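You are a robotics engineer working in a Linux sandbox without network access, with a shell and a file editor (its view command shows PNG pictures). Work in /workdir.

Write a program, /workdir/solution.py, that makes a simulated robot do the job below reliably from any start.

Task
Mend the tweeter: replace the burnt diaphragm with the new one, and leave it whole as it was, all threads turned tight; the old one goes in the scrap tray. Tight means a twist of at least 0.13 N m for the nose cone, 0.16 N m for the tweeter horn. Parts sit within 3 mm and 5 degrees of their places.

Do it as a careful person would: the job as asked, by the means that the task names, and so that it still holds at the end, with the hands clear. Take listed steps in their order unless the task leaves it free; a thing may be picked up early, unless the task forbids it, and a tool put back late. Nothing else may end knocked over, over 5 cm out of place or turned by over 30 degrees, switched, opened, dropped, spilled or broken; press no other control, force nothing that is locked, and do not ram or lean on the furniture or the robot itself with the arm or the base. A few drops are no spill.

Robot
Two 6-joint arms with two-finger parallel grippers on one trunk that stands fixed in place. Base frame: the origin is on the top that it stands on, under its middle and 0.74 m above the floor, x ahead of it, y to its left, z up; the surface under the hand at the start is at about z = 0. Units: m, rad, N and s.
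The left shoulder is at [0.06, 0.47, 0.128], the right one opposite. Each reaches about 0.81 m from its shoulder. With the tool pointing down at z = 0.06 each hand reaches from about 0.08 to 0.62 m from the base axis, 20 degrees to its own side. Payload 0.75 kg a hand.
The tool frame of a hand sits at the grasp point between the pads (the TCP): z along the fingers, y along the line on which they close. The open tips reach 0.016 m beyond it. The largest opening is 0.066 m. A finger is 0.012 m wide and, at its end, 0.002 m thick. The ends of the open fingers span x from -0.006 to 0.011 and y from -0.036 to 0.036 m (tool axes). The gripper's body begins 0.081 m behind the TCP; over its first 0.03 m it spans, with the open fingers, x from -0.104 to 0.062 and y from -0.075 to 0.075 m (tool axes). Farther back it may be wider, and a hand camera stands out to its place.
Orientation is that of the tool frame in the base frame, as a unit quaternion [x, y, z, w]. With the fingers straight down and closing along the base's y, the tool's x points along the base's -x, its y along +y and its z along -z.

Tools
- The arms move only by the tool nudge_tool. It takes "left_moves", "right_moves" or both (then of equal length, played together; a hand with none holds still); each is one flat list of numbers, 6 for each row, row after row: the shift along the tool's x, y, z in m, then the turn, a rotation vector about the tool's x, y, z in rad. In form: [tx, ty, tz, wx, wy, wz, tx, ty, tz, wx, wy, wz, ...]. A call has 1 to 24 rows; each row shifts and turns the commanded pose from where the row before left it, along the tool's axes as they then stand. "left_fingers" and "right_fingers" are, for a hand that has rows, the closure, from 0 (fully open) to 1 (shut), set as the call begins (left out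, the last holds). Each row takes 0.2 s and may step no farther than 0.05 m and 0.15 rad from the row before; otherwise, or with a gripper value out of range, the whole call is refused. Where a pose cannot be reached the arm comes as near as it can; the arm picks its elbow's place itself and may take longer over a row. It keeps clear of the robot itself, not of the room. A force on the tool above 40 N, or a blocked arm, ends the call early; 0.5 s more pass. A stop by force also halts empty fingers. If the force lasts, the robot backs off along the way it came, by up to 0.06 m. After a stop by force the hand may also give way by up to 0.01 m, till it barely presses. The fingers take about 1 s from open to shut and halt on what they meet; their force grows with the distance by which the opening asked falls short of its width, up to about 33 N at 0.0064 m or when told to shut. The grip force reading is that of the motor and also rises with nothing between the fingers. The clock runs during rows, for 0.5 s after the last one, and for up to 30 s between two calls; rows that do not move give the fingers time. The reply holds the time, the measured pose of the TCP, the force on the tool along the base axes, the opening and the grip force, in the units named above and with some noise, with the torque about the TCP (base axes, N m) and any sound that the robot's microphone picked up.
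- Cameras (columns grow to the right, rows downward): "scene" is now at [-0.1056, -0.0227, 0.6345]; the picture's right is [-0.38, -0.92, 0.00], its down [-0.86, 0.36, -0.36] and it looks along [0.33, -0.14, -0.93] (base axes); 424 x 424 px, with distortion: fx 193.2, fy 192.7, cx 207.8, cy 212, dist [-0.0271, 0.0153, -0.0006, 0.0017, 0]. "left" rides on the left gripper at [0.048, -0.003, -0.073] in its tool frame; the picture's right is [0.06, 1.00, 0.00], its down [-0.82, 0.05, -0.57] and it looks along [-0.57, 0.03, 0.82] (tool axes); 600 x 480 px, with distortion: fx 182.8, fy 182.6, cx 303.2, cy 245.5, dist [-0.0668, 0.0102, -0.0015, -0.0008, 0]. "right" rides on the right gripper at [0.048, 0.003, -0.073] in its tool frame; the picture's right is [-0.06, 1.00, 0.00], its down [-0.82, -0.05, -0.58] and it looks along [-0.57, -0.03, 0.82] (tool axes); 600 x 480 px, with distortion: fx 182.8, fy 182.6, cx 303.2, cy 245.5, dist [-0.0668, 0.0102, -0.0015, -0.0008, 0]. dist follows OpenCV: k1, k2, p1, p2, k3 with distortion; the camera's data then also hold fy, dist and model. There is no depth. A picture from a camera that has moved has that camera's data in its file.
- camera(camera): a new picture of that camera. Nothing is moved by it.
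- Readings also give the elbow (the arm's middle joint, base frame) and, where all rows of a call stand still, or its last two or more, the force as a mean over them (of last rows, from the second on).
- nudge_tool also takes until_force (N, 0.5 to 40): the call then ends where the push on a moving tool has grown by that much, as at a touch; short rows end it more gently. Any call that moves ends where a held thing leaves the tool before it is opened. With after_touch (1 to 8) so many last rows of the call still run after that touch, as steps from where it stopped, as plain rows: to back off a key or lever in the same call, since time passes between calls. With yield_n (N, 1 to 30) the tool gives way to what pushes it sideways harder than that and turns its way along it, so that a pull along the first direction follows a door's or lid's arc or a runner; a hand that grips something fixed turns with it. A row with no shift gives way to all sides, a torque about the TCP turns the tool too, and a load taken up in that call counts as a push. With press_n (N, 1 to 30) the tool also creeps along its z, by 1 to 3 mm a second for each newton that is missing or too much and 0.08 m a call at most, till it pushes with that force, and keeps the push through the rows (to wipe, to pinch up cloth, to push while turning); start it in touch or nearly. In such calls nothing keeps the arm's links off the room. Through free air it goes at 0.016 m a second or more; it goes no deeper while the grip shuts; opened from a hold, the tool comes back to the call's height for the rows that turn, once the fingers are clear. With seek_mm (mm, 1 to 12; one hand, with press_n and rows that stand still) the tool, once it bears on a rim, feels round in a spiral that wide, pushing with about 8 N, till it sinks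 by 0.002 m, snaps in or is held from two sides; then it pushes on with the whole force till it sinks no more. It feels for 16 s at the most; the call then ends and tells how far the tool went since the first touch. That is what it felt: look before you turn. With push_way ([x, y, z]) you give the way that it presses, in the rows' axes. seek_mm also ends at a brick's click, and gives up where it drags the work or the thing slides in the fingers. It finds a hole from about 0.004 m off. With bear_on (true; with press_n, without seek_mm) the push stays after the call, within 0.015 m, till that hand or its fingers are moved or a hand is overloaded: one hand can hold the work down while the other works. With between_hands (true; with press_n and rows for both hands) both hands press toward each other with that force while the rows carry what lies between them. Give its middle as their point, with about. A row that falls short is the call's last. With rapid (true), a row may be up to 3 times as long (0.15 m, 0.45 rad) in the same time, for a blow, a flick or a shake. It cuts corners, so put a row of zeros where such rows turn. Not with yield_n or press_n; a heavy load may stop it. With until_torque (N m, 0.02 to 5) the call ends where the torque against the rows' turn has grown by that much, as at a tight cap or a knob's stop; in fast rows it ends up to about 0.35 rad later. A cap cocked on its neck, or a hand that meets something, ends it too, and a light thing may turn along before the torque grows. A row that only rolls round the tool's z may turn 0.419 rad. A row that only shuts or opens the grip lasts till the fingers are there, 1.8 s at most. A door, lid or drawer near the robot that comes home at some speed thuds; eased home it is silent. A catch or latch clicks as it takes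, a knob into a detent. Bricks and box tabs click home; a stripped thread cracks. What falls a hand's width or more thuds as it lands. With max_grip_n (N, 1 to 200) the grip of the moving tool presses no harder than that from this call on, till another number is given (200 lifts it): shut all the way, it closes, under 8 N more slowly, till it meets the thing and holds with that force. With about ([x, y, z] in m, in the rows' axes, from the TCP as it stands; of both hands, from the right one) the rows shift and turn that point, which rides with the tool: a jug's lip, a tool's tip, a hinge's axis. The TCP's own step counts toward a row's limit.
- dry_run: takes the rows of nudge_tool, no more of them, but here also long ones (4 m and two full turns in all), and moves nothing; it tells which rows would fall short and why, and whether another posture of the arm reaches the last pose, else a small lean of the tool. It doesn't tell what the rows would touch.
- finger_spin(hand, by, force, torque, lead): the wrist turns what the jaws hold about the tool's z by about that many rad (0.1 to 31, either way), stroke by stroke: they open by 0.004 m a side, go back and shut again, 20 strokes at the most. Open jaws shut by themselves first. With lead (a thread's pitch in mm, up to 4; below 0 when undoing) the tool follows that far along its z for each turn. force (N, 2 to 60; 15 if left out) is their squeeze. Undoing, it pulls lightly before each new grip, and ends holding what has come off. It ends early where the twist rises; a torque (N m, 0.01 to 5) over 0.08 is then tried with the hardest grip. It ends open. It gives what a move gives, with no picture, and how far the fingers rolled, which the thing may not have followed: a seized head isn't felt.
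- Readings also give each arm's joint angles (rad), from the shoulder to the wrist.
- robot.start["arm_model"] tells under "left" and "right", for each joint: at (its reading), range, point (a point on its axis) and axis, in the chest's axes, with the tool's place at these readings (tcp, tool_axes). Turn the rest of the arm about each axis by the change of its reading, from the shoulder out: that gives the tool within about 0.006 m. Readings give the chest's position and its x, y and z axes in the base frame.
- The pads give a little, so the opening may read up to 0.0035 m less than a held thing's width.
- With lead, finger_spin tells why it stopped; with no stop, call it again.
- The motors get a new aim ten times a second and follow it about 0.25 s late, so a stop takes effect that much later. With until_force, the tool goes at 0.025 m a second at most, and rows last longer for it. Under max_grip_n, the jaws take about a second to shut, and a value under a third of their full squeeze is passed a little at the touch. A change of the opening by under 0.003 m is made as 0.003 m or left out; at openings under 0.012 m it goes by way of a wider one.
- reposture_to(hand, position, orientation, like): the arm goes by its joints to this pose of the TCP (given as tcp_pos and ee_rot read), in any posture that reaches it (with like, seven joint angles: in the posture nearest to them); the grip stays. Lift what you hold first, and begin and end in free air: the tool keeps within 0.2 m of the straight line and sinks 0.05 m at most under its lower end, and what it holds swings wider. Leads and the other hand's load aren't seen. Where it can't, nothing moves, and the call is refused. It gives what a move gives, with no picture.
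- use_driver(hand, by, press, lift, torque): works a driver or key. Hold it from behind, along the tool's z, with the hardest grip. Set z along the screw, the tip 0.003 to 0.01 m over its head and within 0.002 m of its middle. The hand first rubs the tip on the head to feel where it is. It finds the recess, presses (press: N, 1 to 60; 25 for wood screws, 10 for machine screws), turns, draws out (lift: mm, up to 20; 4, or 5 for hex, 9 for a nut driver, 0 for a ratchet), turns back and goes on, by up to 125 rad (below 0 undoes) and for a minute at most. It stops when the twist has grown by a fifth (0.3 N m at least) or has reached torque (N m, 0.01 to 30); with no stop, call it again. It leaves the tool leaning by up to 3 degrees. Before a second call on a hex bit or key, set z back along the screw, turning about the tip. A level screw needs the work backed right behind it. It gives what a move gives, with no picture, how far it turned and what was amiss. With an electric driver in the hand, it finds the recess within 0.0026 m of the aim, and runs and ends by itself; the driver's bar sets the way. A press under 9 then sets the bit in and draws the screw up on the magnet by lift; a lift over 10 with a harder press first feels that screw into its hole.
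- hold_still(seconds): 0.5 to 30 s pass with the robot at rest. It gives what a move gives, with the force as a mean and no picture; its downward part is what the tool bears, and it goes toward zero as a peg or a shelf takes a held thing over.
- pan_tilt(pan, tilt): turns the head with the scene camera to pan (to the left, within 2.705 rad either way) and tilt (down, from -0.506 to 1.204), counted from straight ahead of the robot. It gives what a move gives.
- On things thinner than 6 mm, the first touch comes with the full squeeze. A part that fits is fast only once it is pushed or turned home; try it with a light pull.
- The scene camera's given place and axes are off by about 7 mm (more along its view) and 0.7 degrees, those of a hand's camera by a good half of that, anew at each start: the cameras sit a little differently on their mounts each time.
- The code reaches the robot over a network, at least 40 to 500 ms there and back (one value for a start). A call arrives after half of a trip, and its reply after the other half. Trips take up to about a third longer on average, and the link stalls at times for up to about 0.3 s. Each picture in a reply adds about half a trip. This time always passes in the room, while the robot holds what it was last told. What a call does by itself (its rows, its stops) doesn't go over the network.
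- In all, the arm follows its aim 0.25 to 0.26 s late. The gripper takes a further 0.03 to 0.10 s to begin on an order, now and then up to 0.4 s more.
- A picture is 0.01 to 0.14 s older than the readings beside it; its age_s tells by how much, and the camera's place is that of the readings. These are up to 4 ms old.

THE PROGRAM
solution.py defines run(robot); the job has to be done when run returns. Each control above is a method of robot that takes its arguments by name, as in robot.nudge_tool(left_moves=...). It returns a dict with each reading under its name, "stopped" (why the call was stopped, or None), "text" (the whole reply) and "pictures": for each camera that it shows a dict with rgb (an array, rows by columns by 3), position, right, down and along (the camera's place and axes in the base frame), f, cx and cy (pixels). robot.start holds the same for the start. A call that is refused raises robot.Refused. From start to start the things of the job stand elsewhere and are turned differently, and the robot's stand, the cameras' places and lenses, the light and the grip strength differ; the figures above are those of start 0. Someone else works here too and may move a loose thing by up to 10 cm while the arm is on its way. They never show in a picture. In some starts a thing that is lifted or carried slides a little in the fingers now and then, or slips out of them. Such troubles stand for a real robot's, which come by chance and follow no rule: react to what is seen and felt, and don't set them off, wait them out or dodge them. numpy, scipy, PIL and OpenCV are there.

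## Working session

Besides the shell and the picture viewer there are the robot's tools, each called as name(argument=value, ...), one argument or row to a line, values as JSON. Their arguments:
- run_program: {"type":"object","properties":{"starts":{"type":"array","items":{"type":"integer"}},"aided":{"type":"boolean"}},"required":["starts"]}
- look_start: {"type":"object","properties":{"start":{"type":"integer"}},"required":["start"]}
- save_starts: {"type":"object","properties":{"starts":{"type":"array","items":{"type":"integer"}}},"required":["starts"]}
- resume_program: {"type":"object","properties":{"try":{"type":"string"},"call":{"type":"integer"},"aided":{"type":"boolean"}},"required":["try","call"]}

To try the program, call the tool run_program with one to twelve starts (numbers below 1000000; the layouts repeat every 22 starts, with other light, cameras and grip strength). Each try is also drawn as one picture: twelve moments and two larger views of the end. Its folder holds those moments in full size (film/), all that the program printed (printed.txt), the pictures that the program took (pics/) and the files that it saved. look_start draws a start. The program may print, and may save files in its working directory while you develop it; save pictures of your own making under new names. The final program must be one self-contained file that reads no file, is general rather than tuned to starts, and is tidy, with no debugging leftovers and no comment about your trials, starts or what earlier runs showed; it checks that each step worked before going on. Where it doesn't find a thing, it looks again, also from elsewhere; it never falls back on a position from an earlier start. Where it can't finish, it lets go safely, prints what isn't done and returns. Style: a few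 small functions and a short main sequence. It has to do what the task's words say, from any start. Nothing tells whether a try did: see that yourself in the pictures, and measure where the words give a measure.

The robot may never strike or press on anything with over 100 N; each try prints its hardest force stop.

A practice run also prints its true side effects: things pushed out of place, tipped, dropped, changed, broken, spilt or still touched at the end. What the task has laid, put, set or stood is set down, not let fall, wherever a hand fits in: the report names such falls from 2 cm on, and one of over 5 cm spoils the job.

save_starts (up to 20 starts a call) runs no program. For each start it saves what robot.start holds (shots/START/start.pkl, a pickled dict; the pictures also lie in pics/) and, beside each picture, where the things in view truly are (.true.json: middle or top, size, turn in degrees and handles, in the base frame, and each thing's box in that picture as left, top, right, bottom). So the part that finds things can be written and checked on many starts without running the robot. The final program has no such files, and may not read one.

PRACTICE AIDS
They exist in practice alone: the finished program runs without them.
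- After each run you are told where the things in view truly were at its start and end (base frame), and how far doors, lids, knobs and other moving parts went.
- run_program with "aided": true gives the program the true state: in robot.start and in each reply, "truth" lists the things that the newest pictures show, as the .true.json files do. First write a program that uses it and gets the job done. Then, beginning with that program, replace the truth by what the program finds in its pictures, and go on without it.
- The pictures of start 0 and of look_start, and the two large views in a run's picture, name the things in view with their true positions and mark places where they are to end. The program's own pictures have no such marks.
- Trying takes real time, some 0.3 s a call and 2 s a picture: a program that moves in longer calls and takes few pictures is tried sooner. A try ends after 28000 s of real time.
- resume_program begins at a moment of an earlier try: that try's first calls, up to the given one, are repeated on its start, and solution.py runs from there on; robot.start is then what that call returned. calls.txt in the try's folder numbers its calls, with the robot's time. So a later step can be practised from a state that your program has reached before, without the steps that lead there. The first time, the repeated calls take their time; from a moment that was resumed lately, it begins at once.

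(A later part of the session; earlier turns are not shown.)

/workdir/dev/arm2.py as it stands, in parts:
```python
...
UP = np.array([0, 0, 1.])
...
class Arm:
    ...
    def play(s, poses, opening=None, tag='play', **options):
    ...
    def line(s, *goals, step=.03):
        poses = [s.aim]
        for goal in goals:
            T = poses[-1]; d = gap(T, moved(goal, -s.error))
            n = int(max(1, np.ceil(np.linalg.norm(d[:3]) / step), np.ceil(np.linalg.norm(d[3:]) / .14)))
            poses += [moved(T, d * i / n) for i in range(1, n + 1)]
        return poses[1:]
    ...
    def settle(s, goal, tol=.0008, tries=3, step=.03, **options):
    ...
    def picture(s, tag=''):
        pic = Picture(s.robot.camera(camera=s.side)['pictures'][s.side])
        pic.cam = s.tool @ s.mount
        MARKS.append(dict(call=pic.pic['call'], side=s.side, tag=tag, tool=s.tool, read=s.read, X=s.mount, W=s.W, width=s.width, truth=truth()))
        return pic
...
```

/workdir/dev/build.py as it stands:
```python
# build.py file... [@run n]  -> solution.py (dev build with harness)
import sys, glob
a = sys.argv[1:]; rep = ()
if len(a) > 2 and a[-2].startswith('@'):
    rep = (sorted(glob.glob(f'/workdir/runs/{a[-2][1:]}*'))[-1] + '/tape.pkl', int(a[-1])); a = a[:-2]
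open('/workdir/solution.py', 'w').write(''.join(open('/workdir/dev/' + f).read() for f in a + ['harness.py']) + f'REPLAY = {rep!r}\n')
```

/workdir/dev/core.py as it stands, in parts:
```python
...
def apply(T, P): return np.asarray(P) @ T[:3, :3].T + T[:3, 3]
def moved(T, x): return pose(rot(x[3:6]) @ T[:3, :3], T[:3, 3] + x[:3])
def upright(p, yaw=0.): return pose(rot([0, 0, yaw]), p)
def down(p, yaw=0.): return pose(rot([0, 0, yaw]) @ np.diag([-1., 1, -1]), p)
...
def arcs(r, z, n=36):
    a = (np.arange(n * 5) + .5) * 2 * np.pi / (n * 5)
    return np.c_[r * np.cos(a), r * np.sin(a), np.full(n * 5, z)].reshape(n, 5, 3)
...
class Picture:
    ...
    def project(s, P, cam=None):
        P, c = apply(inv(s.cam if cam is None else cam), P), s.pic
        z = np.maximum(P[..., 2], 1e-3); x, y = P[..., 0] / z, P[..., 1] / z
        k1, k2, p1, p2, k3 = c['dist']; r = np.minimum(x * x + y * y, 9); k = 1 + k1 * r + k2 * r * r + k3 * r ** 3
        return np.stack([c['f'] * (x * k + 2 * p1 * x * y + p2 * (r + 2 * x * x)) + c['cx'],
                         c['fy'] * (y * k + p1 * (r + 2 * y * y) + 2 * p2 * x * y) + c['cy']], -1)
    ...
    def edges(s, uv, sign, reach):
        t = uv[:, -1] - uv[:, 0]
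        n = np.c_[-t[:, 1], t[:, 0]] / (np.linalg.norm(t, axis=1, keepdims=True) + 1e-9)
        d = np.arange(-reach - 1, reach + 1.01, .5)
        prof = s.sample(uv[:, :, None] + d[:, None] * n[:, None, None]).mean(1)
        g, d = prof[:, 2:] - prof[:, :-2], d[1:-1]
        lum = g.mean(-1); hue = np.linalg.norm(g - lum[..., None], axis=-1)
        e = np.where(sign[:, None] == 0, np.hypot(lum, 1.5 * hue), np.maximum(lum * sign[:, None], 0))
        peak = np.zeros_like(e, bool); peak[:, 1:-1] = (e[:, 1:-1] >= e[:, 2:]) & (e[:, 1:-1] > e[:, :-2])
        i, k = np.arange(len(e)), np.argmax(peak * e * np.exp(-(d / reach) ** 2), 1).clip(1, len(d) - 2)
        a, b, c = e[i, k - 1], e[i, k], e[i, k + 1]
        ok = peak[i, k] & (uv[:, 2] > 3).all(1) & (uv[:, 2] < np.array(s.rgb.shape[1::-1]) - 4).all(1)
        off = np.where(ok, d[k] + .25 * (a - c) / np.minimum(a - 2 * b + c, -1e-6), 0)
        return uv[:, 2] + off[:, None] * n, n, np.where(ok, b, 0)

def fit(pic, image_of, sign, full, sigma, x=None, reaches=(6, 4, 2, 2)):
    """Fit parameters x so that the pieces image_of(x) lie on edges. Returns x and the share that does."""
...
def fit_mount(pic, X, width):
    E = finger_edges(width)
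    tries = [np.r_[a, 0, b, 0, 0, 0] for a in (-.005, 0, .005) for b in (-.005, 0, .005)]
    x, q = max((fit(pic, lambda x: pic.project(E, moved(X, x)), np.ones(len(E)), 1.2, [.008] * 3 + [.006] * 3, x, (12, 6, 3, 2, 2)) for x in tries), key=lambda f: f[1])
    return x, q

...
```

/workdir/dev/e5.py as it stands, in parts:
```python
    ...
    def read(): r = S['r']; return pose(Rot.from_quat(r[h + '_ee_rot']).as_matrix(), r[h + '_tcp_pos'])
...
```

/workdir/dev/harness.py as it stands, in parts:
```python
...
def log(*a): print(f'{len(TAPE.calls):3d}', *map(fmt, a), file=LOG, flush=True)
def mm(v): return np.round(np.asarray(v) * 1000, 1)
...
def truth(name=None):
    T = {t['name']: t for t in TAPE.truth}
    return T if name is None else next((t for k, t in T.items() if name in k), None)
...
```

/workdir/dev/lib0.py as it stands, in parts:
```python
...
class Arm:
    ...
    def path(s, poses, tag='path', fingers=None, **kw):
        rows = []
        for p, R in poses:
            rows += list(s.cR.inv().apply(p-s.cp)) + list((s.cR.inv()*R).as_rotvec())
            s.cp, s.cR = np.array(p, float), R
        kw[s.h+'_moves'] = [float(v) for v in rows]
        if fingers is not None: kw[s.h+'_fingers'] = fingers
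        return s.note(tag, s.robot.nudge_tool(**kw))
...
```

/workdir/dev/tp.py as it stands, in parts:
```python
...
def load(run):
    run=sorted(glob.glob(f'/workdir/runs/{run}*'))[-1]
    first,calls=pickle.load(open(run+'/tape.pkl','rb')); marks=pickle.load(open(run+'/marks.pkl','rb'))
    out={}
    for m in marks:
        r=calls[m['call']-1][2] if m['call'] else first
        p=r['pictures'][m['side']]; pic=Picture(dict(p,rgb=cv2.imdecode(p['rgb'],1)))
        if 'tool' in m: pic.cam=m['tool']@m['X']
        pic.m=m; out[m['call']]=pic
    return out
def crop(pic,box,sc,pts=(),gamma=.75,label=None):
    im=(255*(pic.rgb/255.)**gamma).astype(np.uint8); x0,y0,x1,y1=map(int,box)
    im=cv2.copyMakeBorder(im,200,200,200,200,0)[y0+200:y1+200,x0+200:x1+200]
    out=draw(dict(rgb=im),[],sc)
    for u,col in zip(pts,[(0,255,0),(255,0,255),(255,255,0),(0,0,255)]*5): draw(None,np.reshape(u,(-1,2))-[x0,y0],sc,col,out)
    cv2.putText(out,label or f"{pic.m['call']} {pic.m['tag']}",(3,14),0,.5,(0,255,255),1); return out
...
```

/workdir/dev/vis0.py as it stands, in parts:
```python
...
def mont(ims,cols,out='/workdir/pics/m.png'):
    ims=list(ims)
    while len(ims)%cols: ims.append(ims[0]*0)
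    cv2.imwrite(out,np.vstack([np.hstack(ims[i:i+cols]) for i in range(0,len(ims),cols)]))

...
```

View /workdir/pics/m.png

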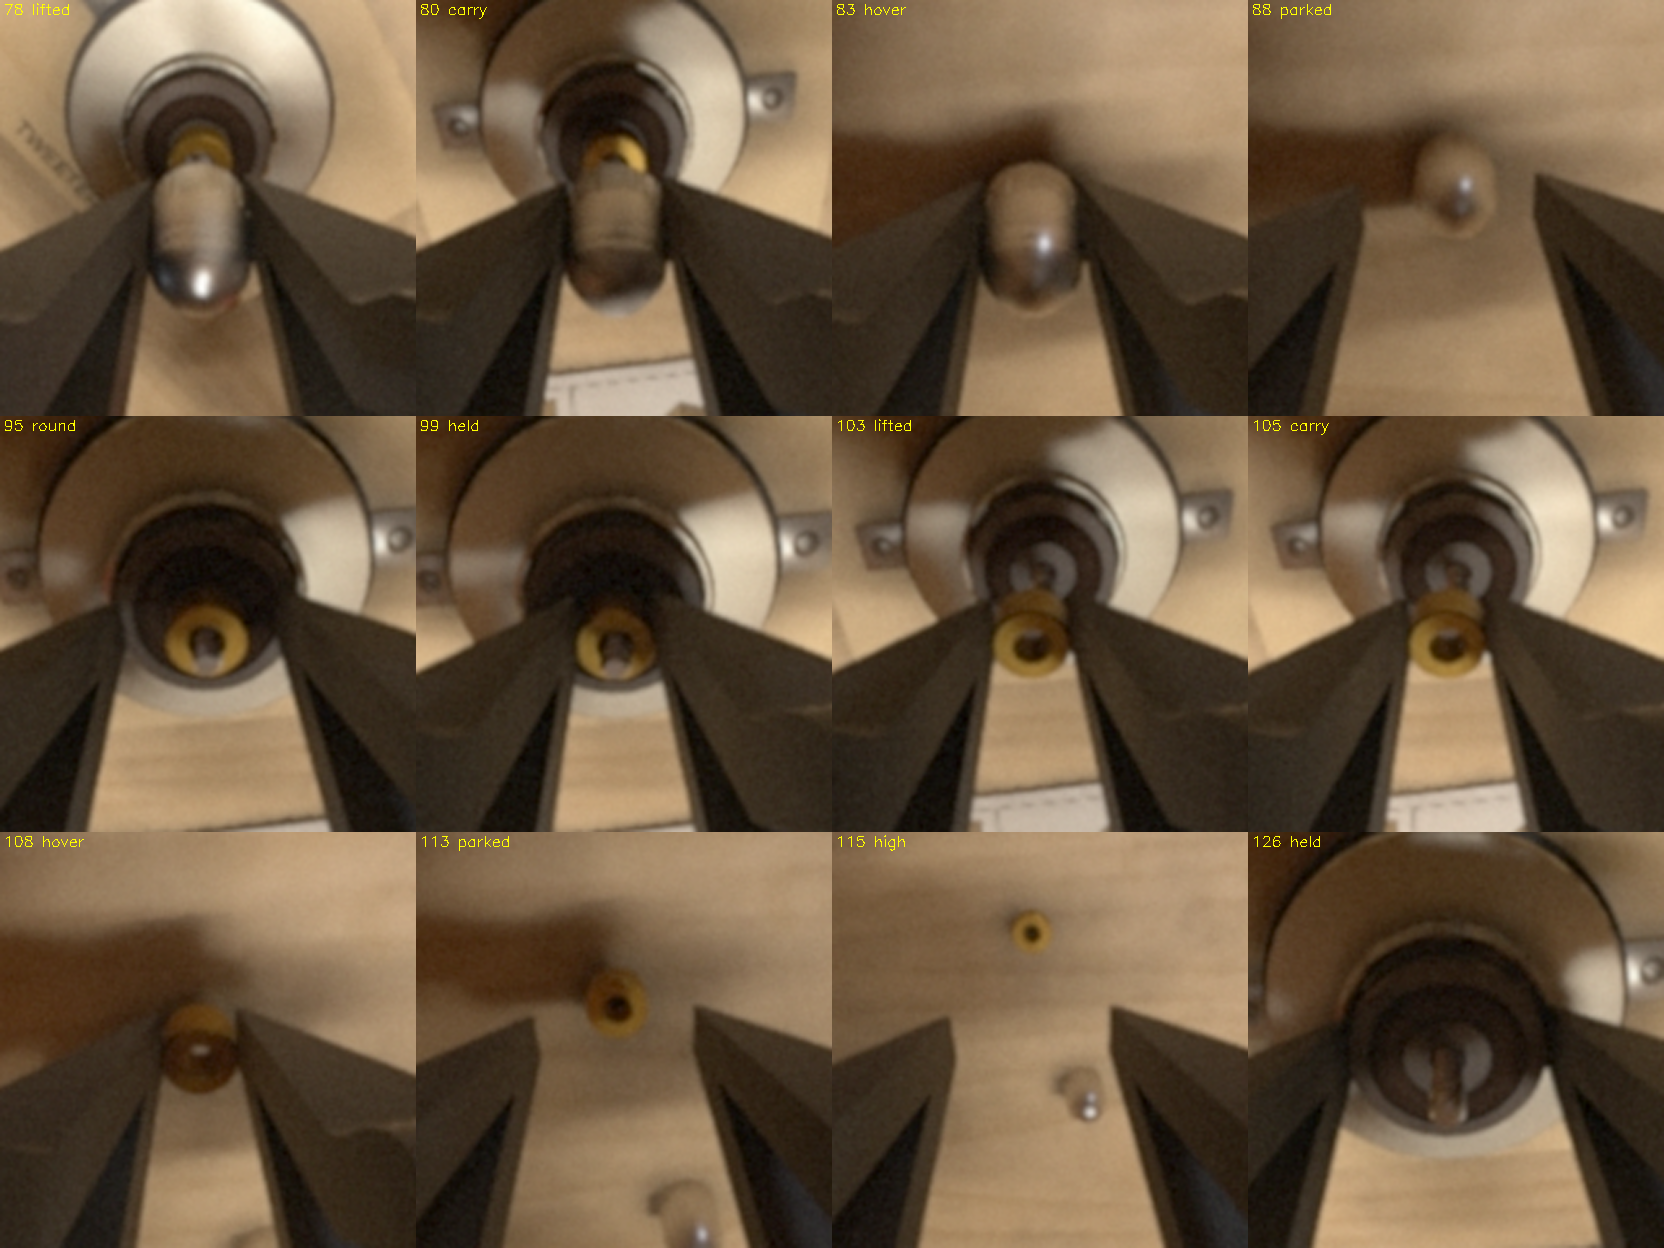

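```bash
cd /workdir; python3 dev/tp.py 011 4 2 205,110,405,330 34 39 44 46 132 137 147 149
```

```text
(no output)
```

View /workdir/pics/m.png

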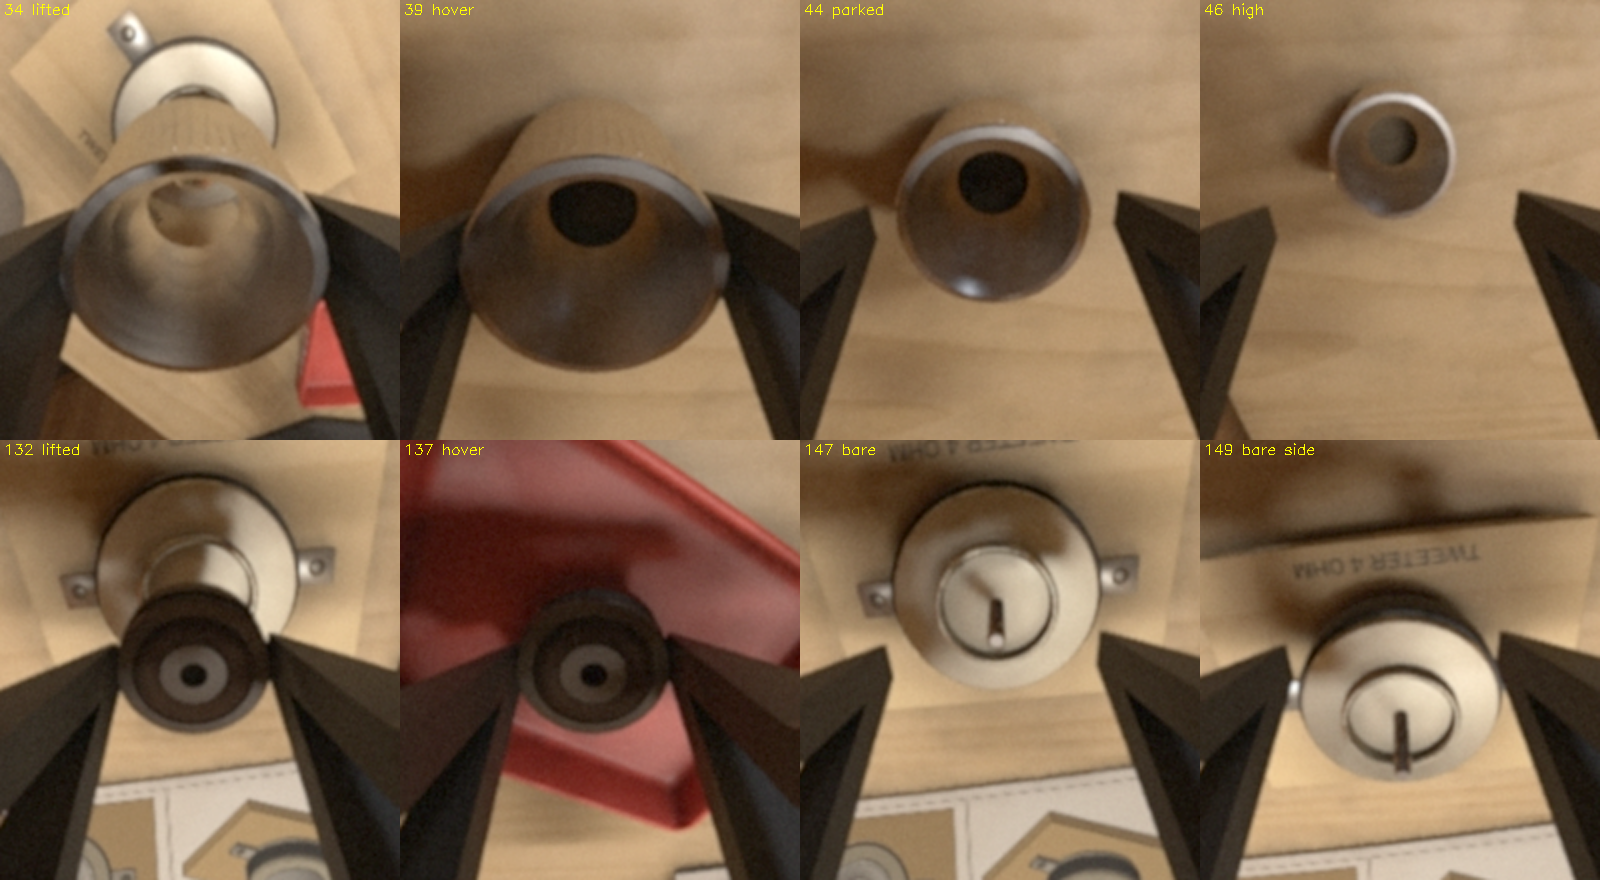

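```bash
cd /workdir; ls runs/005_start0/pics/*left.png runs/004_start0/pics/*left.png runs/006_start1/pics/*left.png; cat dev/e1.py | head -30
```

```text
runs/004_start0/pics/000_left.png
runs/005_start0/pics/000_left.png
runs/006_start1/pics/000_left.png
def run(robot):
    T, L, A = setup(robot)
    W = A.W; c = W[:3, 3]
    L.go(down([0.25, 0.33, 0.24]))
    first_look(A)
    horn = [(W, .0305, .04, .094)]
    A.settle(down(c + [0, 0, .115]))
    A.look(horn, arcs(.0244, .094))
    A.settle(down(c + [0, 0, .082]))
    A.look(horn, arcs(.0244, .094))
    A.grip(1, max_grip_n=15)
    A.look(horn, arcs(.0244, .094))
    for i in range(6):
        r = A.spin(by=-6.28, lead=-1.5, force=20); log(r['text'][-600:] if i == 0 else '')
        A.look(horn)
        if A.width < .058: break
    save()
```

```bash
cd /workdir; cat > dev/e7.py <<'E'
def run(robot):
    L, A = Arm(robot, 'left'), Arm(robot, 'right')
    m = truth('new'); c = np.array(m['centre']) * [1, 1, 0]; log(m)
    L.W = upright(c)
    L.play(L.line(down(c + .2 * UP)) + [down(c + .2 * UP)] * 2)
    x, q = fit_mount(L.picture('mount'), L.mount, L.width); L.mount = moved(L.mount, x); log('mount', mm(x), q)
    L.settle(down(c + .12 * UP), tries=1); L.picture('high')
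    L.settle(down(c + .06 * UP), tries=1); L.picture('low')
    L.settle(down(c + [.04, 0, .06]), tries=1); L.picture('low fore')
    L.settle(down(c + [0, 0, .06], 1.2), tries=1); L.picture('low turned')
E
python3 dev/build.py core.py arm2.py e7.py
```

```text
(no output)
```

run_program(
  starts=[1,8,11,16],
  aided=true,
)

```text
start 1: the program ran to its end; ended at 21 s after 10 calls; force stops 0; side effects: none; picture: runs/012_start1/film.png
truly, at the start (base frame, m): tweeter magnet middle [0.163, -0.052, 0.037], turned -88.0 degrees; new diaphragm middle [0.089, 0.118, 0.016], turned 59.0 degrees; brass bush middle [0.163, -0.052, 0.06], turned -88.0 degrees; nose cone middle [0.163, -0.052, 0.082], turned -88.0 degrees; tweeter horn middle [0.163, -0.052, 0.067], turned -88.0 degrees; burnt diaphragm middle [0.163, -0.052, 0.047], turned -88.0 degrees; scrap top [0.18, -0.279, 0.004], turned -121.0 degrees; tweeter leaflet middle [0.393, -0.022, 0.133], turned -83.0 degrees; peg board middle [0.171, 0.165, 0.008], turned -94.0 degrees; scrap tray middle [0.18, -0.279, 0.014], turned -121.0 degrees; blue t-shirt middle [0.367, 0.428, 0.044], its own corners (two of the hem, then the upper outer ends) [[0.359, 0.522, 0.003], [0.386, 0.418, 0.002], [0.239, 0.509, 0.012], [0.427, 0.497, 0.001]], the middle of its top edge [0.336, 0.318, 0.005], 12% lying open
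truly, at the end (base frame, m): tweeter magnet middle [0.163, -0.052, 0.037], turned -88.0 degrees; new diaphragm middle [0.089, 0.118, 0.016], turned 59.0 degrees; nose cone middle [0.163, -0.052, 0.082], turned -88.0 degrees; tweeter horn middle [0.163, -0.052, 0.067], turned -88.0 degrees; scrap top [0.18, -0.279, 0.004], turned -121.0 degrees; peg board middle [0.171, 0.165, 0.008], turned -94.0 degrees; tweeter leaflet middle [0.393, -0.022, 0.133], turned -83.0 degrees; scrap tray middle [0.18, -0.279, 0.014], turned -121.0 degrees; blue t-shirt middle [0.367, 0.428, 0.044], its own corners (two of the hem, then the upper outer ends) [[0.359, 0.522, 0.003], [0.386, 0.418, 0.002], [0.239, 0.509, 0.012], [0.427, 0.497, 0.001]], the middle of its top edge [0.336, 0.318, 0.005], 12% lying open

start 8: the program ran to its end; ended at 21 s after 10 calls; force stops 0; side effects: none; picture: runs/012_start8/film.png
truly, at the start (base frame, m): tweeter magnet middle [0.156, -0.005, 0.037], turned -54.0 degrees; new diaphragm middle [0.096, 0.162, 0.014], turned -38.0 degrees; nose cone middle [0.156, -0.005, 0.082], turned -54.0 degrees; tweeter horn middle [0.156, -0.005, 0.067], turned -54.0 degrees; scrap top [0.169, -0.228, 0.004], turned -110.0 degrees; tweeter leaflet middle [0.393, 0.044, 0.133], turned -91.0 degrees; peg board middle [0.162, 0.252, 0.008], turned -104.0 degrees; scrap tray middle [0.169, -0.228, 0.014], turned -110.0 degrees; blue t-shirt middle [0.368, 0.528, 0.044], its own corners (two of the hem, then the upper outer ends) [[0.36, 0.622, 0.003], [0.386, 0.518, 0.002], [0.239, 0.609, 0.012], [0.427, 0.597, 0.001]], the middle of its top edge [0.336, 0.418, 0.005], 12% lying open
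truly, at the end (base frame, m): tweeter magnet middle [0.156, -0.005, 0.037], turned -54.0 degrees; new diaphragm middle [0.096, 0.162, 0.014], turned -38.0 degrees; nose cone middle [0.156, -0.005, 0.082], turned -54.0 degrees; tweeter horn middle [0.156, -0.005, 0.067], turned -54.0 degrees; scrap top [0.169, -0.228, 0.004], turned -110.0 degrees; peg board middle [0.162, 0.252, 0.008], turned -104.0 degrees; tweeter leaflet middle [0.393, 0.044, 0.133], turned -91.0 degrees; scrap tray middle [0.169, -0.228, 0.014], turned -110.0 degrees

start 11: the program ran to its end; ended at 20 s after 10 calls; force stops 0; side effects: none; picture: runs/012_start11/film.png
truly, at the start (base frame, m): tweeter magnet middle [0.222, -0.039, 0.037], turned -91.0 degrees; new diaphragm middle [0.104, 0.151, 0.013], turned 0.0 degrees; nose cone middle [0.222, -0.039, 0.082], turned -91.0 degrees; tweeter horn middle [0.222, -0.039, 0.067], turned -91.0 degrees; burnt diaphragm middle [0.222, -0.039, 0.047], turned -91.0 degrees; scrap top [0.128, -0.205, 0.004], turned -94.0 degrees; tweeter leaflet middle [0.405, 0.062, 0.133], turned -90.0 degrees; peg board middle [0.189, 0.236, 0.008], turned -86.0 degrees; scrap tray middle [0.128, -0.205, 0.014], turned -94.0 degrees
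truly, at the end (base frame, m): tweeter magnet middle [0.222, -0.039, 0.037], turned -91.0 degrees; new diaphragm middle [0.057, 0.169, 0.008], turned -13.0 degrees; nose cone middle [0.222, -0.039, 0.082], turned -91.0 degrees; tweeter horn middle [0.222, -0.039, 0.067], turned -91.0 degrees; burnt diaphragm middle [0.222, -0.039, 0.047], turned -91.0 degrees; scrap top [0.128, -0.205, 0.004], turned -94.0 degrees; peg board middle [0.189, 0.236, 0.008], turned -86.0 degrees; tweeter leaflet middle [0.405, 0.062, 0.133], turned -90.0 degrees; scrap tray middle [0.128, -0.205, 0.014], turned -94.0 degrees

start 16: the program ran to its end; ended at 23 s after 10 calls; force stops 0; side effects: none; picture: runs/012_start16/film.png
truly, at the start (base frame, m): tweeter magnet middle [0.182, -0.057, 0.037], turned -83.0 degrees; new diaphragm middle [0.139, 0.149, 0.014], turned 85.0 degrees; brass bush middle [0.182, -0.057, 0.06], turned -83.0 degrees; nose cone middle [0.182, -0.057, 0.082], turned -83.0 degrees; tweeter horn middle [0.182, -0.057, 0.067], turned -83.0 degrees; burnt diaphragm middle [0.182, -0.057, 0.047], turned -83.0 degrees; scrap top [0.14, -0.255, 0.004], turned -61.0 degrees; tweeter leaflet middle [0.393, -0.021, 0.133], turned -86.0 degrees; peg board middle [0.14, 0.257, 0.008], turned -82.0 degrees; scrap tray middle [0.14, -0.255, 0.014], turned -61.0 degrees
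truly, at the end (base frame, m): tweeter magnet middle [0.182, -0.057, 0.037], turned -83.0 degrees; new diaphragm middle [0.139, 0.149, 0.014], turned 85.0 degrees; nose cone middle [0.182, -0.057, 0.082], turned -83.0 degrees; tweeter horn middle [0.182, -0.057, 0.067], turned -83.0 degrees; scrap top [0.14, -0.255, 0.004], turned -61.0 degrees; peg board middle [0.14, 0.257, 0.008], turned -82.0 degrees; tweeter leaflet middle [0.393, -0.021, 0.133], turned -86.0 degrees; scrap tray middle [0.14, -0.255, 0.014], turned -61.0 degrees; blue t-shirt middle [0.368, 0.528, 0.044], its own corners (two of the hem, then the upper outer ends) [[0.36, 0.622, 0.003], [0.386, 0.518, 0.002], [0.239, 0.609, 0.012], [0.427, 0.597, 0.001]], the middle of its top edge [0.336, 0.418, 0.005], 12% lying open
```

```bash
cd /workdir; grep -h -e tilt.: -e mount runs/012_*/log.txt | cut -c1-260; python3 - <<'E'
import sys; sys.path.insert(0,'dev')
from tp import *
ims=[]
for r in ('012_start1/','012_start8','012_start16','012_start11'):
    P=load(r.rstrip('/') if r[-1]!='/' else '012_start1') if r[-1]!='/' else None
    if P is None:
        import tp,glob
        g=glob.glob; glob.glob=lambda s:['/workdir/runs/012_start1']; P=load('x'); glob.glob=g
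    for k in (4,6,8,10):
        pic=P[k]; t=[v for n,v in pic.m['truth'].items() if 'new' in n][0]
        u=pic.project(np.array(t['centre'])); s=50
        ims.append(crop(pic,(u[0]-s,u[1]-s,u[0]-s+100,u[1]-s+100),3.6)[:356,:356])
mont(ims,4)
E
sed -i "s|run=sorted(glob.glob(f'/workdir/runs/{run}\*'))\[-1\]|run=sorted(glob.glob(f'/workdir/runs/{run}*'))[0]|" dev/tp.py; sed -i "s|\[1:\]}\*'))\[-1\]|[1:]}*'))[0]|" dev/build.py; grep -n glob dev/tp.py dev/build.py
```

```text
  0 {'name': 'new diaphragm', 'centre': [0.089, 0.118, 0.016], 'size': [0.04, 0.04, 0.015], 'yaw': 59.0, 'tilt': 0, 'foot_top_z': [0.008, 0.023]}
  2 mount [-2.9 -3.4 2.6 -5.5 1.3 3.2] 0.9748
  0 {'name': 'new diaphragm', 'centre': [0.104, 0.151, 0.013], 'size': [0.04, 0.04, 0.015], 'yaw': 0.0, 'tilt': 16, 'foot_top_z': [0.0, 0.026]}
  2 mount [1.5 2.5 1 -4.6 -1.3 -1.4] 0.9585
  0 {'name': 'new diaphragm', 'centre': [0.139, 0.149, 0.014], 'size': [0.04, 0.04, 0.015], 'yaw': 85.0, 'tilt': 19, 'foot_top_z': [-0.001, 0.028]}
  2 mount [1 1.7 -1.4 -6.5 -1.6 -3.9] 0.9725
  0 {'name': 'new diaphragm', 'centre': [0.096, 0.162, 0.014], 'size': [0.04, 0.04, 0.015], 'yaw': -38.0, 'tilt': 22, 'foot_top_z': [-0.002, 0.031]}
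  2 mount [0.8 2.1 -0.2 -3.6 -1.2 -0.4] 0.9914
dev/tp.py:1:import pickle, glob, sys
dev/tp.py:6:    run=sorted(glob.glob(f'/workdir/runs/{run}*'))[0]
dev/build.py:2:import sys, glob
dev/build.py:5:    rep = (sorted(glob.glob(f'/workdir/runs/{a[-2][1:]}*'))[0] + '/tape.pkl', int(a[-1])); a = a[:-2]
```

View /workdir/pics/m.png

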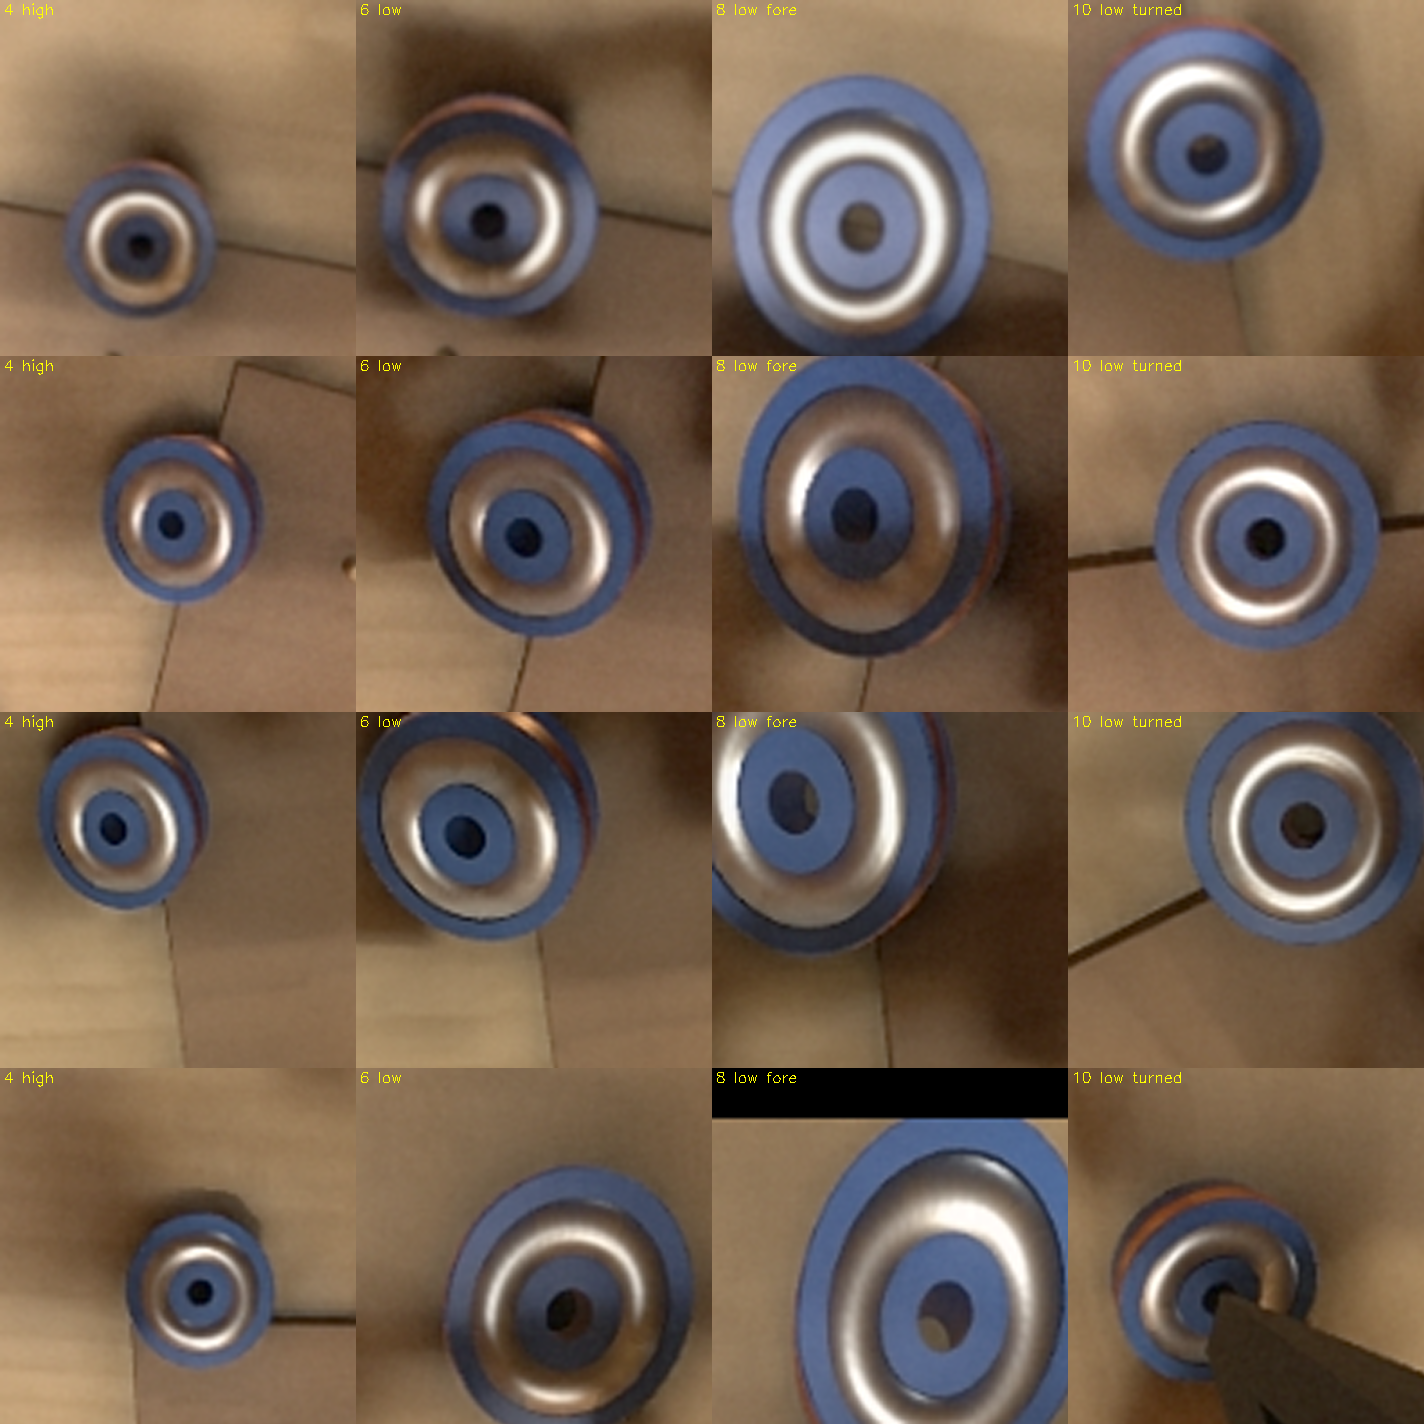

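```bash
cd /workdir; python3 - <<'E'
s=open('dev/core.py').read()
s=s.replace("""        e = np.where(sign[:, None] == 0, np.hypot(lum, 1.5 * hue), np.maximum(lum * sign[:, None], 0))
""","""        if sign.ndim == 1: sign = sign[:, None] * np.ones(3) / 3
        e = np.where(sign.any(1)[:, None], np.maximum((g * sign[:, None]).sum(-1), 0), np.hypot(lum, 1.5 * hue))
""")
s+='''
def outline(profile, eye, n):
    """Pieces along the silhouette of a convex turned body with these (radius, height) points, seen from eye."""
    P = np.vstack([arcs(r, z, 18).reshape(-1, 3) for r, z in profile])
    rays = Rot.align_vectors([[0, 0, -1]], [P.mean(0) - eye])[0].apply(P - eye)
    uv = rays[:, :2] / -rays[:, 2:]
    hull = cv2.convexHull(uv.astype(np.float32), returnPoints=False).ravel()
    hull = np.r_[hull, hull[0]]
    s = np.r_[0, np.cumsum(np.linalg.norm(np.diff(uv[hull], axis=0), axis=1))]
    t = (np.arange(n * 5) + .5) / (n * 5) * s[-1]
    return np.stack([np.interp(t, s, c) for c in P[hull].T], -1).reshape(n, 5, 3)
'''
open('dev/core.py','w').write(s)
E
cat > dev/t7.py <<'E'
from tp import *
BLUE=np.array([-1,0,1.])*.6
ims=[]
for r in ('012_start1','012_start8','012_start16'):
    P=load(r)
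    for k in (4,6,8,10):
        pic=P[k]; t=[v for n,v in pic.m['truth'].items() if 'new' in n][0]
        # start: blue centroid
        rgb=cv2.GaussianBlur(pic.rgb.astype(np.float32),(0,0),1); b=(rgb[...,2]-rgb[...,0])/(rgb.sum(-1)+60)
        u0=pic.project(np.array(t['centre'])); yy,xx=np.nonzero(b>.05); ok=np.hypot(xx-u0[0],yy-u0[1])<60; u=np.array([xx[ok].mean(),yy[ok].mean()])
        from scipy.optimize import least_squares
        p=least_squares(lambda p:pic.project(np.r_[p,.023])-u,t['centre'][:2]).x
        T=upright(np.r_[p,.023])
        def image(x): return pic.project(apply(moved(T,x[:6]),np.vstack([arcs(.02,0,24),arcs(.0155+x[6],x[8],24),arcs(.009+x[7],x[9],16),arcs(.0035+x[10],x[9],8)])))
        sign=np.vstack([np.tile(v,(n,1)) for v,n in ((-BLUE,24),(BLUE,24),(-BLUE,16),(np.ones(3)/3,8))])
        x,q=max((fit(pic,image,sign,.5,[.01]*3+[.3]*3+[.001,.001,1e-5,1e-5,.001],np.r_[0,0,0,a,b_,np.zeros(6)],(5,4,3,2,2)) for a in(-.3,0,.3) for b_ in (-.3,0,.3)),key=lambda f:f[1])
        F=moved(T,x[:6])
        print(r,k,round(q,2),np.round((apply(F,[0,0,-.0075])-t['centre'])*1000,1),'tilt',np.round(np.degrees(F[:2,2]),1),t['tilt'],np.round(x[6:]*1000,2))
        ims.append(crop(pic,(u[0]-50,u[1]-50,u[0]+50,u[1]+50),3.6,[image(x)[:,2]])[:356,:356])
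mont(ims,4)
E
cd dev; python3 t7.py
```

```text
012_start1 4 0.93 [ 16.1 -10.2  -2.8] tilt [-3.8 -0.8] 0 [ 0.42 -0.84  0.   -0.   -0.28]
012_start1 6 0.8 [ 6.9 -9.4 -3.3] tilt [-5.9  0.3] 0 [ 0.35 -0.36 -0.   -0.   -0.14]
012_start1 8 0.84 [ 7.5 -4.7 -6.2] tilt [-9.1 -0.7] 0 [-0.13 -0.17 -0.    0.    0.02]
012_start1 10 0.89 [ 6.3 -8.6 -3.9] tilt [-7.6  0.6] 0 [ 0.22 -0.14 -0.   -0.   -0.04]
012_start8 4 0.91 [-4.  -0.4 -3.5] tilt [ -1.5 -18.8] 22 [ 0.36 -0.34 -0.    0.   -0.08]
012_start8 6 0.82 [-2.7  0.3 -0.6] tilt [ -1.5 -18.8] 22 [ 0.35 -0.38  0.    0.    5.33]
012_start8 8 0.82 [-2.4 -3.3 -0.1] tilt [ -3.8 -20.3] 22 [ 0.33 -0.37 -0.    0.    0.08]
012_start8 10 0.91 [-3.   0.6  0. ] tilt [ -1.5 -22.7] 22 [ 0.17 -0.37  0.   -0.   -0.02]
012_start16 4 0.95 [-18.3 -15.2   2.4] tilt [  6.9 -14.1] 19 [ 0.31 -0.44 -0.    0.    0.06]
012_start16 6 0.92 [-14.1 -11.2   2.2] tilt [  5.9 -13.4] 19 [ 0.34 -0.41  0.    0.    0.13]
012_start16 8 0.9 [-12.2 -12.4   3.3] tilt [  4.9 -14.3] 19 [ 0.28 -0.31 -0.    0.    0.19]
012_start16 10 0.94 [-14.1 -10.2   2. ] tilt [  5.2 -16.3] 19 [ 0.3  -0.32  0.    0.    0.15]
```

View /workdir/pics/m.png

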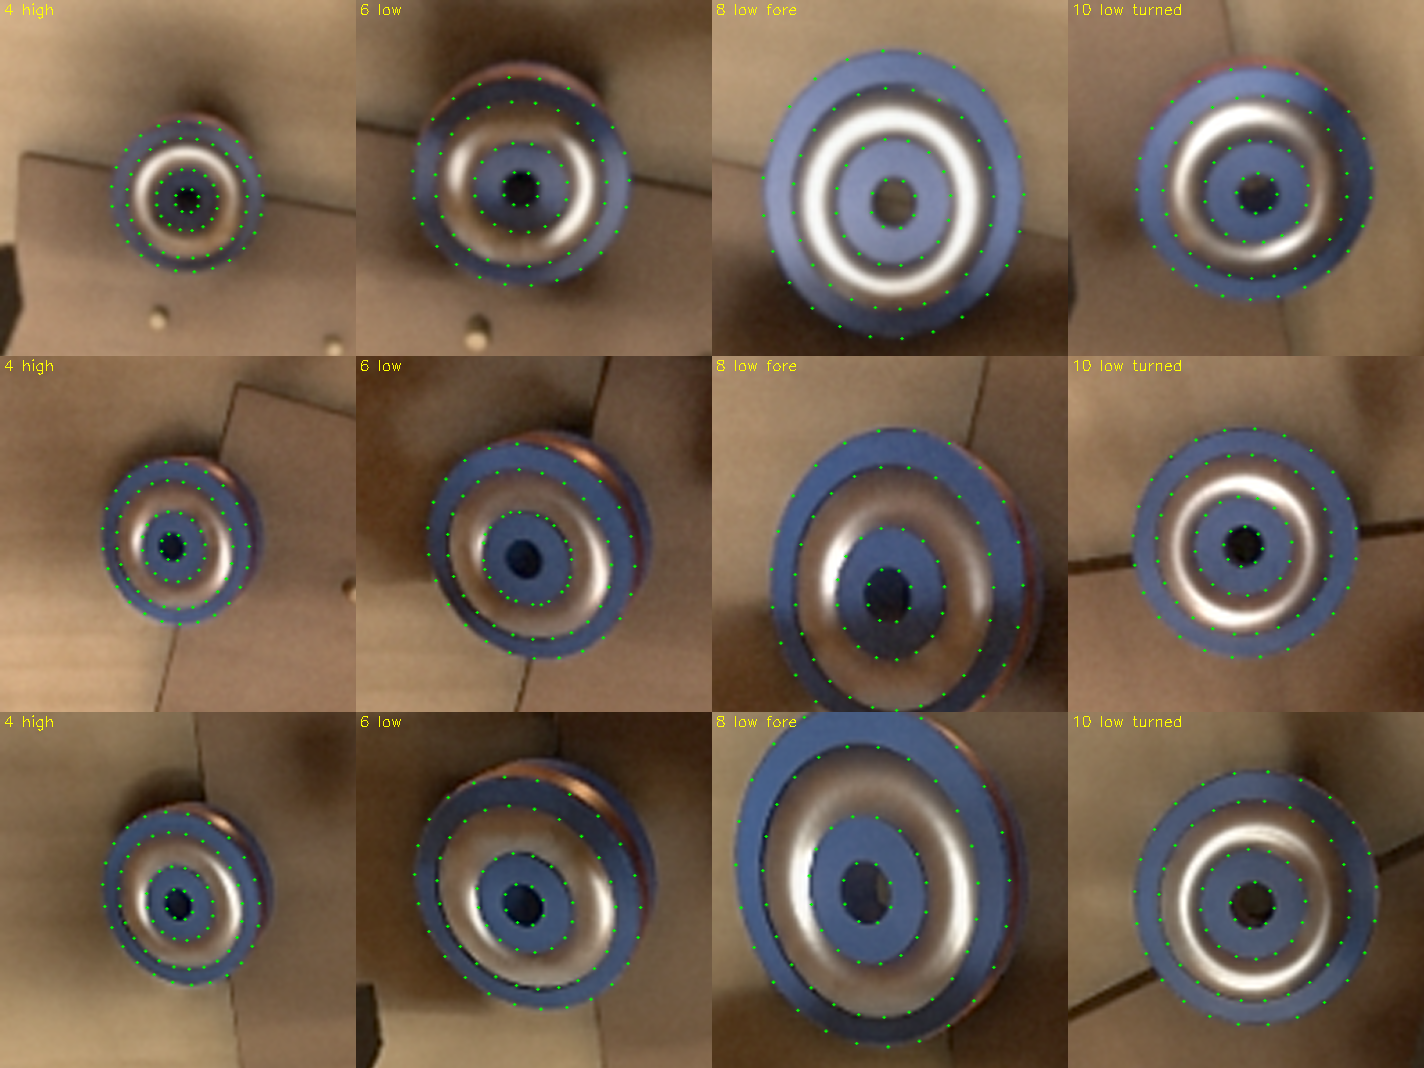

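```bash
cd /workdir; python3 - <<'E'
import json,glob,numpy as np
for n in range(22):
    T=json.load(open(f'shots/{n}/pics/000_scene.true.json')); T=T['things'] if isinstance(T,dict) and 'things' in T else T
    m=[t for t in T if 'magnet' in t['name']][0]; c=np.array(m.get('centre',m.get('middle')))[:2]; a=np.radians(m.get('yaw',m.get('turn')))
    R=np.array([[np.cos(a),-np.sin(a)],[np.sin(a),np.cos(a)]])
    out=[]
    for sx,sy in((1,1),(1,-1),(-1,1),(-1,-1)):
        p=c+R@[.06*sx,.044*sy]
        out.append(f"({p[0]:.2f},{p[1]:+.2f}) o{np.linalg.norm(p):.3f} R{np.linalg.norm(p-[.06,-.47]):.3f} L{np.linalg.norm(p-[.06,.47]):.2f}")
    print(n,round(np.degrees(a)),' | '.join(out))
E
```

```text
0 -87 (0.21,-0.18) o0.274 R0.326 L0.67 | (0.12,-0.18) o0.219 R0.292 L0.66 | (0.20,-0.06) o0.210 R0.434 L0.55 | (0.11,-0.06) o0.130 R0.409 L0.54
1 -88 (0.21,-0.11) o0.236 R0.389 L0.60 | (0.12,-0.11) o0.166 R0.362 L0.59 | (0.20,+0.01) o0.205 R0.501 L0.48 | (0.12,+0.01) o0.117 R0.480 L0.47
2 -84 (0.20,-0.09) o0.219 R0.409 L0.57 | (0.11,-0.10) o0.148 R0.379 L0.57 | (0.19,+0.03) o0.191 R0.519 L0.46 | (0.10,+0.02) o0.104 R0.496 L0.45
3 -102 (0.20,-0.14) o0.240 R0.357 L0.62 | (0.11,-0.12) o0.164 R0.352 L0.59 | (0.22,-0.02) o0.222 R0.475 L0.52 | (0.13,-0.00) o0.135 R0.472 L0.48
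4 -115 (0.16,-0.08) o0.185 R0.399 L0.56 | (0.08,-0.05) o0.097 R0.423 L0.52 | (0.22,+0.02) o0.217 R0.518 L0.47 | (0.14,+0.06) o0.149 R0.536 L0.42
5 -83 (0.25,-0.03) o0.256 R0.481 L0.54 | (0.17,-0.04) o0.172 R0.442 L0.52 | (0.24,+0.09) o0.255 R0.587 L0.42 | (0.15,+0.08) o0.171 R0.556 L0.40
6 -60 (0.23,-0.06) o0.237 R0.448 L0.55 | (0.15,-0.10) o0.184 R0.382 L0.58 | (0.17,+0.05) o0.177 R0.530 L0.44 | (0.09,+0.00) o0.094 R0.475 L0.47
7 -82 (0.20,-0.18) o0.274 R0.322 L0.67 | (0.12,-0.19) o0.227 R0.281 L0.67 | (0.19,-0.06) o0.198 R0.426 L0.55 | (0.10,-0.08) o0.125 R0.396 L0.55
8 -54 (0.23,-0.03) o0.229 R0.473 L0.52 | (0.16,-0.08) o0.175 R0.402 L0.56 | (0.16,+0.07) o0.171 R0.548 L0.41 | (0.09,+0.02) o0.087 R0.488 L0.45
9 -126 (0.16,-0.16) o0.228 R0.321 L0.64 | (0.09,-0.11) o0.142 R0.358 L0.58 | (0.23,-0.07) o0.238 R0.436 L0.56 | (0.16,-0.02) o0.157 R0.465 L0.50
10 -116 (0.17,-0.06) o0.185 R0.421 L0.55 | (0.09,-0.03) o0.098 R0.446 L0.50 | (0.23,+0.04) o0.230 R0.540 L0.46 | (0.15,+0.08) o0.168 R0.559 L0.40
11 -91 (0.26,-0.10) o0.283 R0.423 L0.61 | (0.18,-0.10) o0.202 R0.390 L0.58 | (0.27,+0.02) o0.268 R0.532 L0.50 | (0.18,+0.02) o0.180 R0.506 L0.46
12 -89 (0.27,-0.10) o0.288 R0.431 L0.60 | (0.18,-0.10) o0.208 R0.393 L0.58 | (0.27,+0.02) o0.271 R0.537 L0.49 | (0.18,+0.02) o0.183 R0.508 L0.46
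13 -82 (0.21,-0.11) o0.237 R0.394 L0.60 | (0.12,-0.12) o0.172 R0.357 L0.59 | (0.20,+0.01) o0.196 R0.501 L0.48 | (0.11,+0.00) o0.108 R0.473 L0.47
14 -109 (0.17,-0.07) o0.182 R0.410 L0.55 | (0.08,-0.05) o0.094 R0.425 L0.52 | (0.21,+0.04) o0.209 R0.530 L0.45 | (0.12,+0.07) o0.140 R0.542 L0.41
15 -78 (0.19,-0.07) o0.207 R0.421 L0.56 | (0.11,-0.09) o0.141 R0.383 L0.56 | (0.17,+0.05) o0.176 R0.527 L0.44 | (0.08,+0.03) o0.088 R0.498 L0.44
16 -83 (0.23,-0.11) o0.258 R0.398 L0.61 | (0.15,-0.12) o0.190 R0.358 L0.60 | (0.22,+0.01) o0.219 R0.503 L0.49 | (0.13,-0.00) o0.131 R0.473 L0.48
17 -100 (0.24,-0.08) o0.249 R0.429 L0.58 | (0.15,-0.06) o0.162 R0.416 L0.54 | (0.26,+0.04) o0.260 R0.546 L0.47 | (0.17,+0.05) o0.179 R0.536 L0.43
18 -71 (0.21,-0.03) o0.211 R0.463 L0.52 | (0.13,-0.06) o0.140 R0.415 L0.53 | (0.17,+0.08) o0.189 R0.563 L0.40 | (0.09,+0.05) o0.102 R0.524 L0.42
19 -112 (0.20,-0.10) o0.222 R0.396 L0.59 | (0.12,-0.07) o0.134 R0.408 L0.54 | (0.24,+0.01) o0.244 R0.516 L0.49 | (0.16,+0.05) o0.168 R0.525 L0.44
20 -37 (0.24,-0.02) o0.239 R0.488 L0.52 | (0.19,-0.09) o0.205 R0.404 L0.57 | (0.14,+0.06) o0.153 R0.533 L0.42 | (0.09,-0.01) o0.091 R0.457 L0.48
21 -92 (0.22,-0.14) o0.259 R0.364 L0.63 | (0.13,-0.14) o0.189 R0.339 L0.61 | (0.22,-0.02) o0.222 R0.476 L0.52 | (0.13,-0.02) o0.134 R0.457 L0.49
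```

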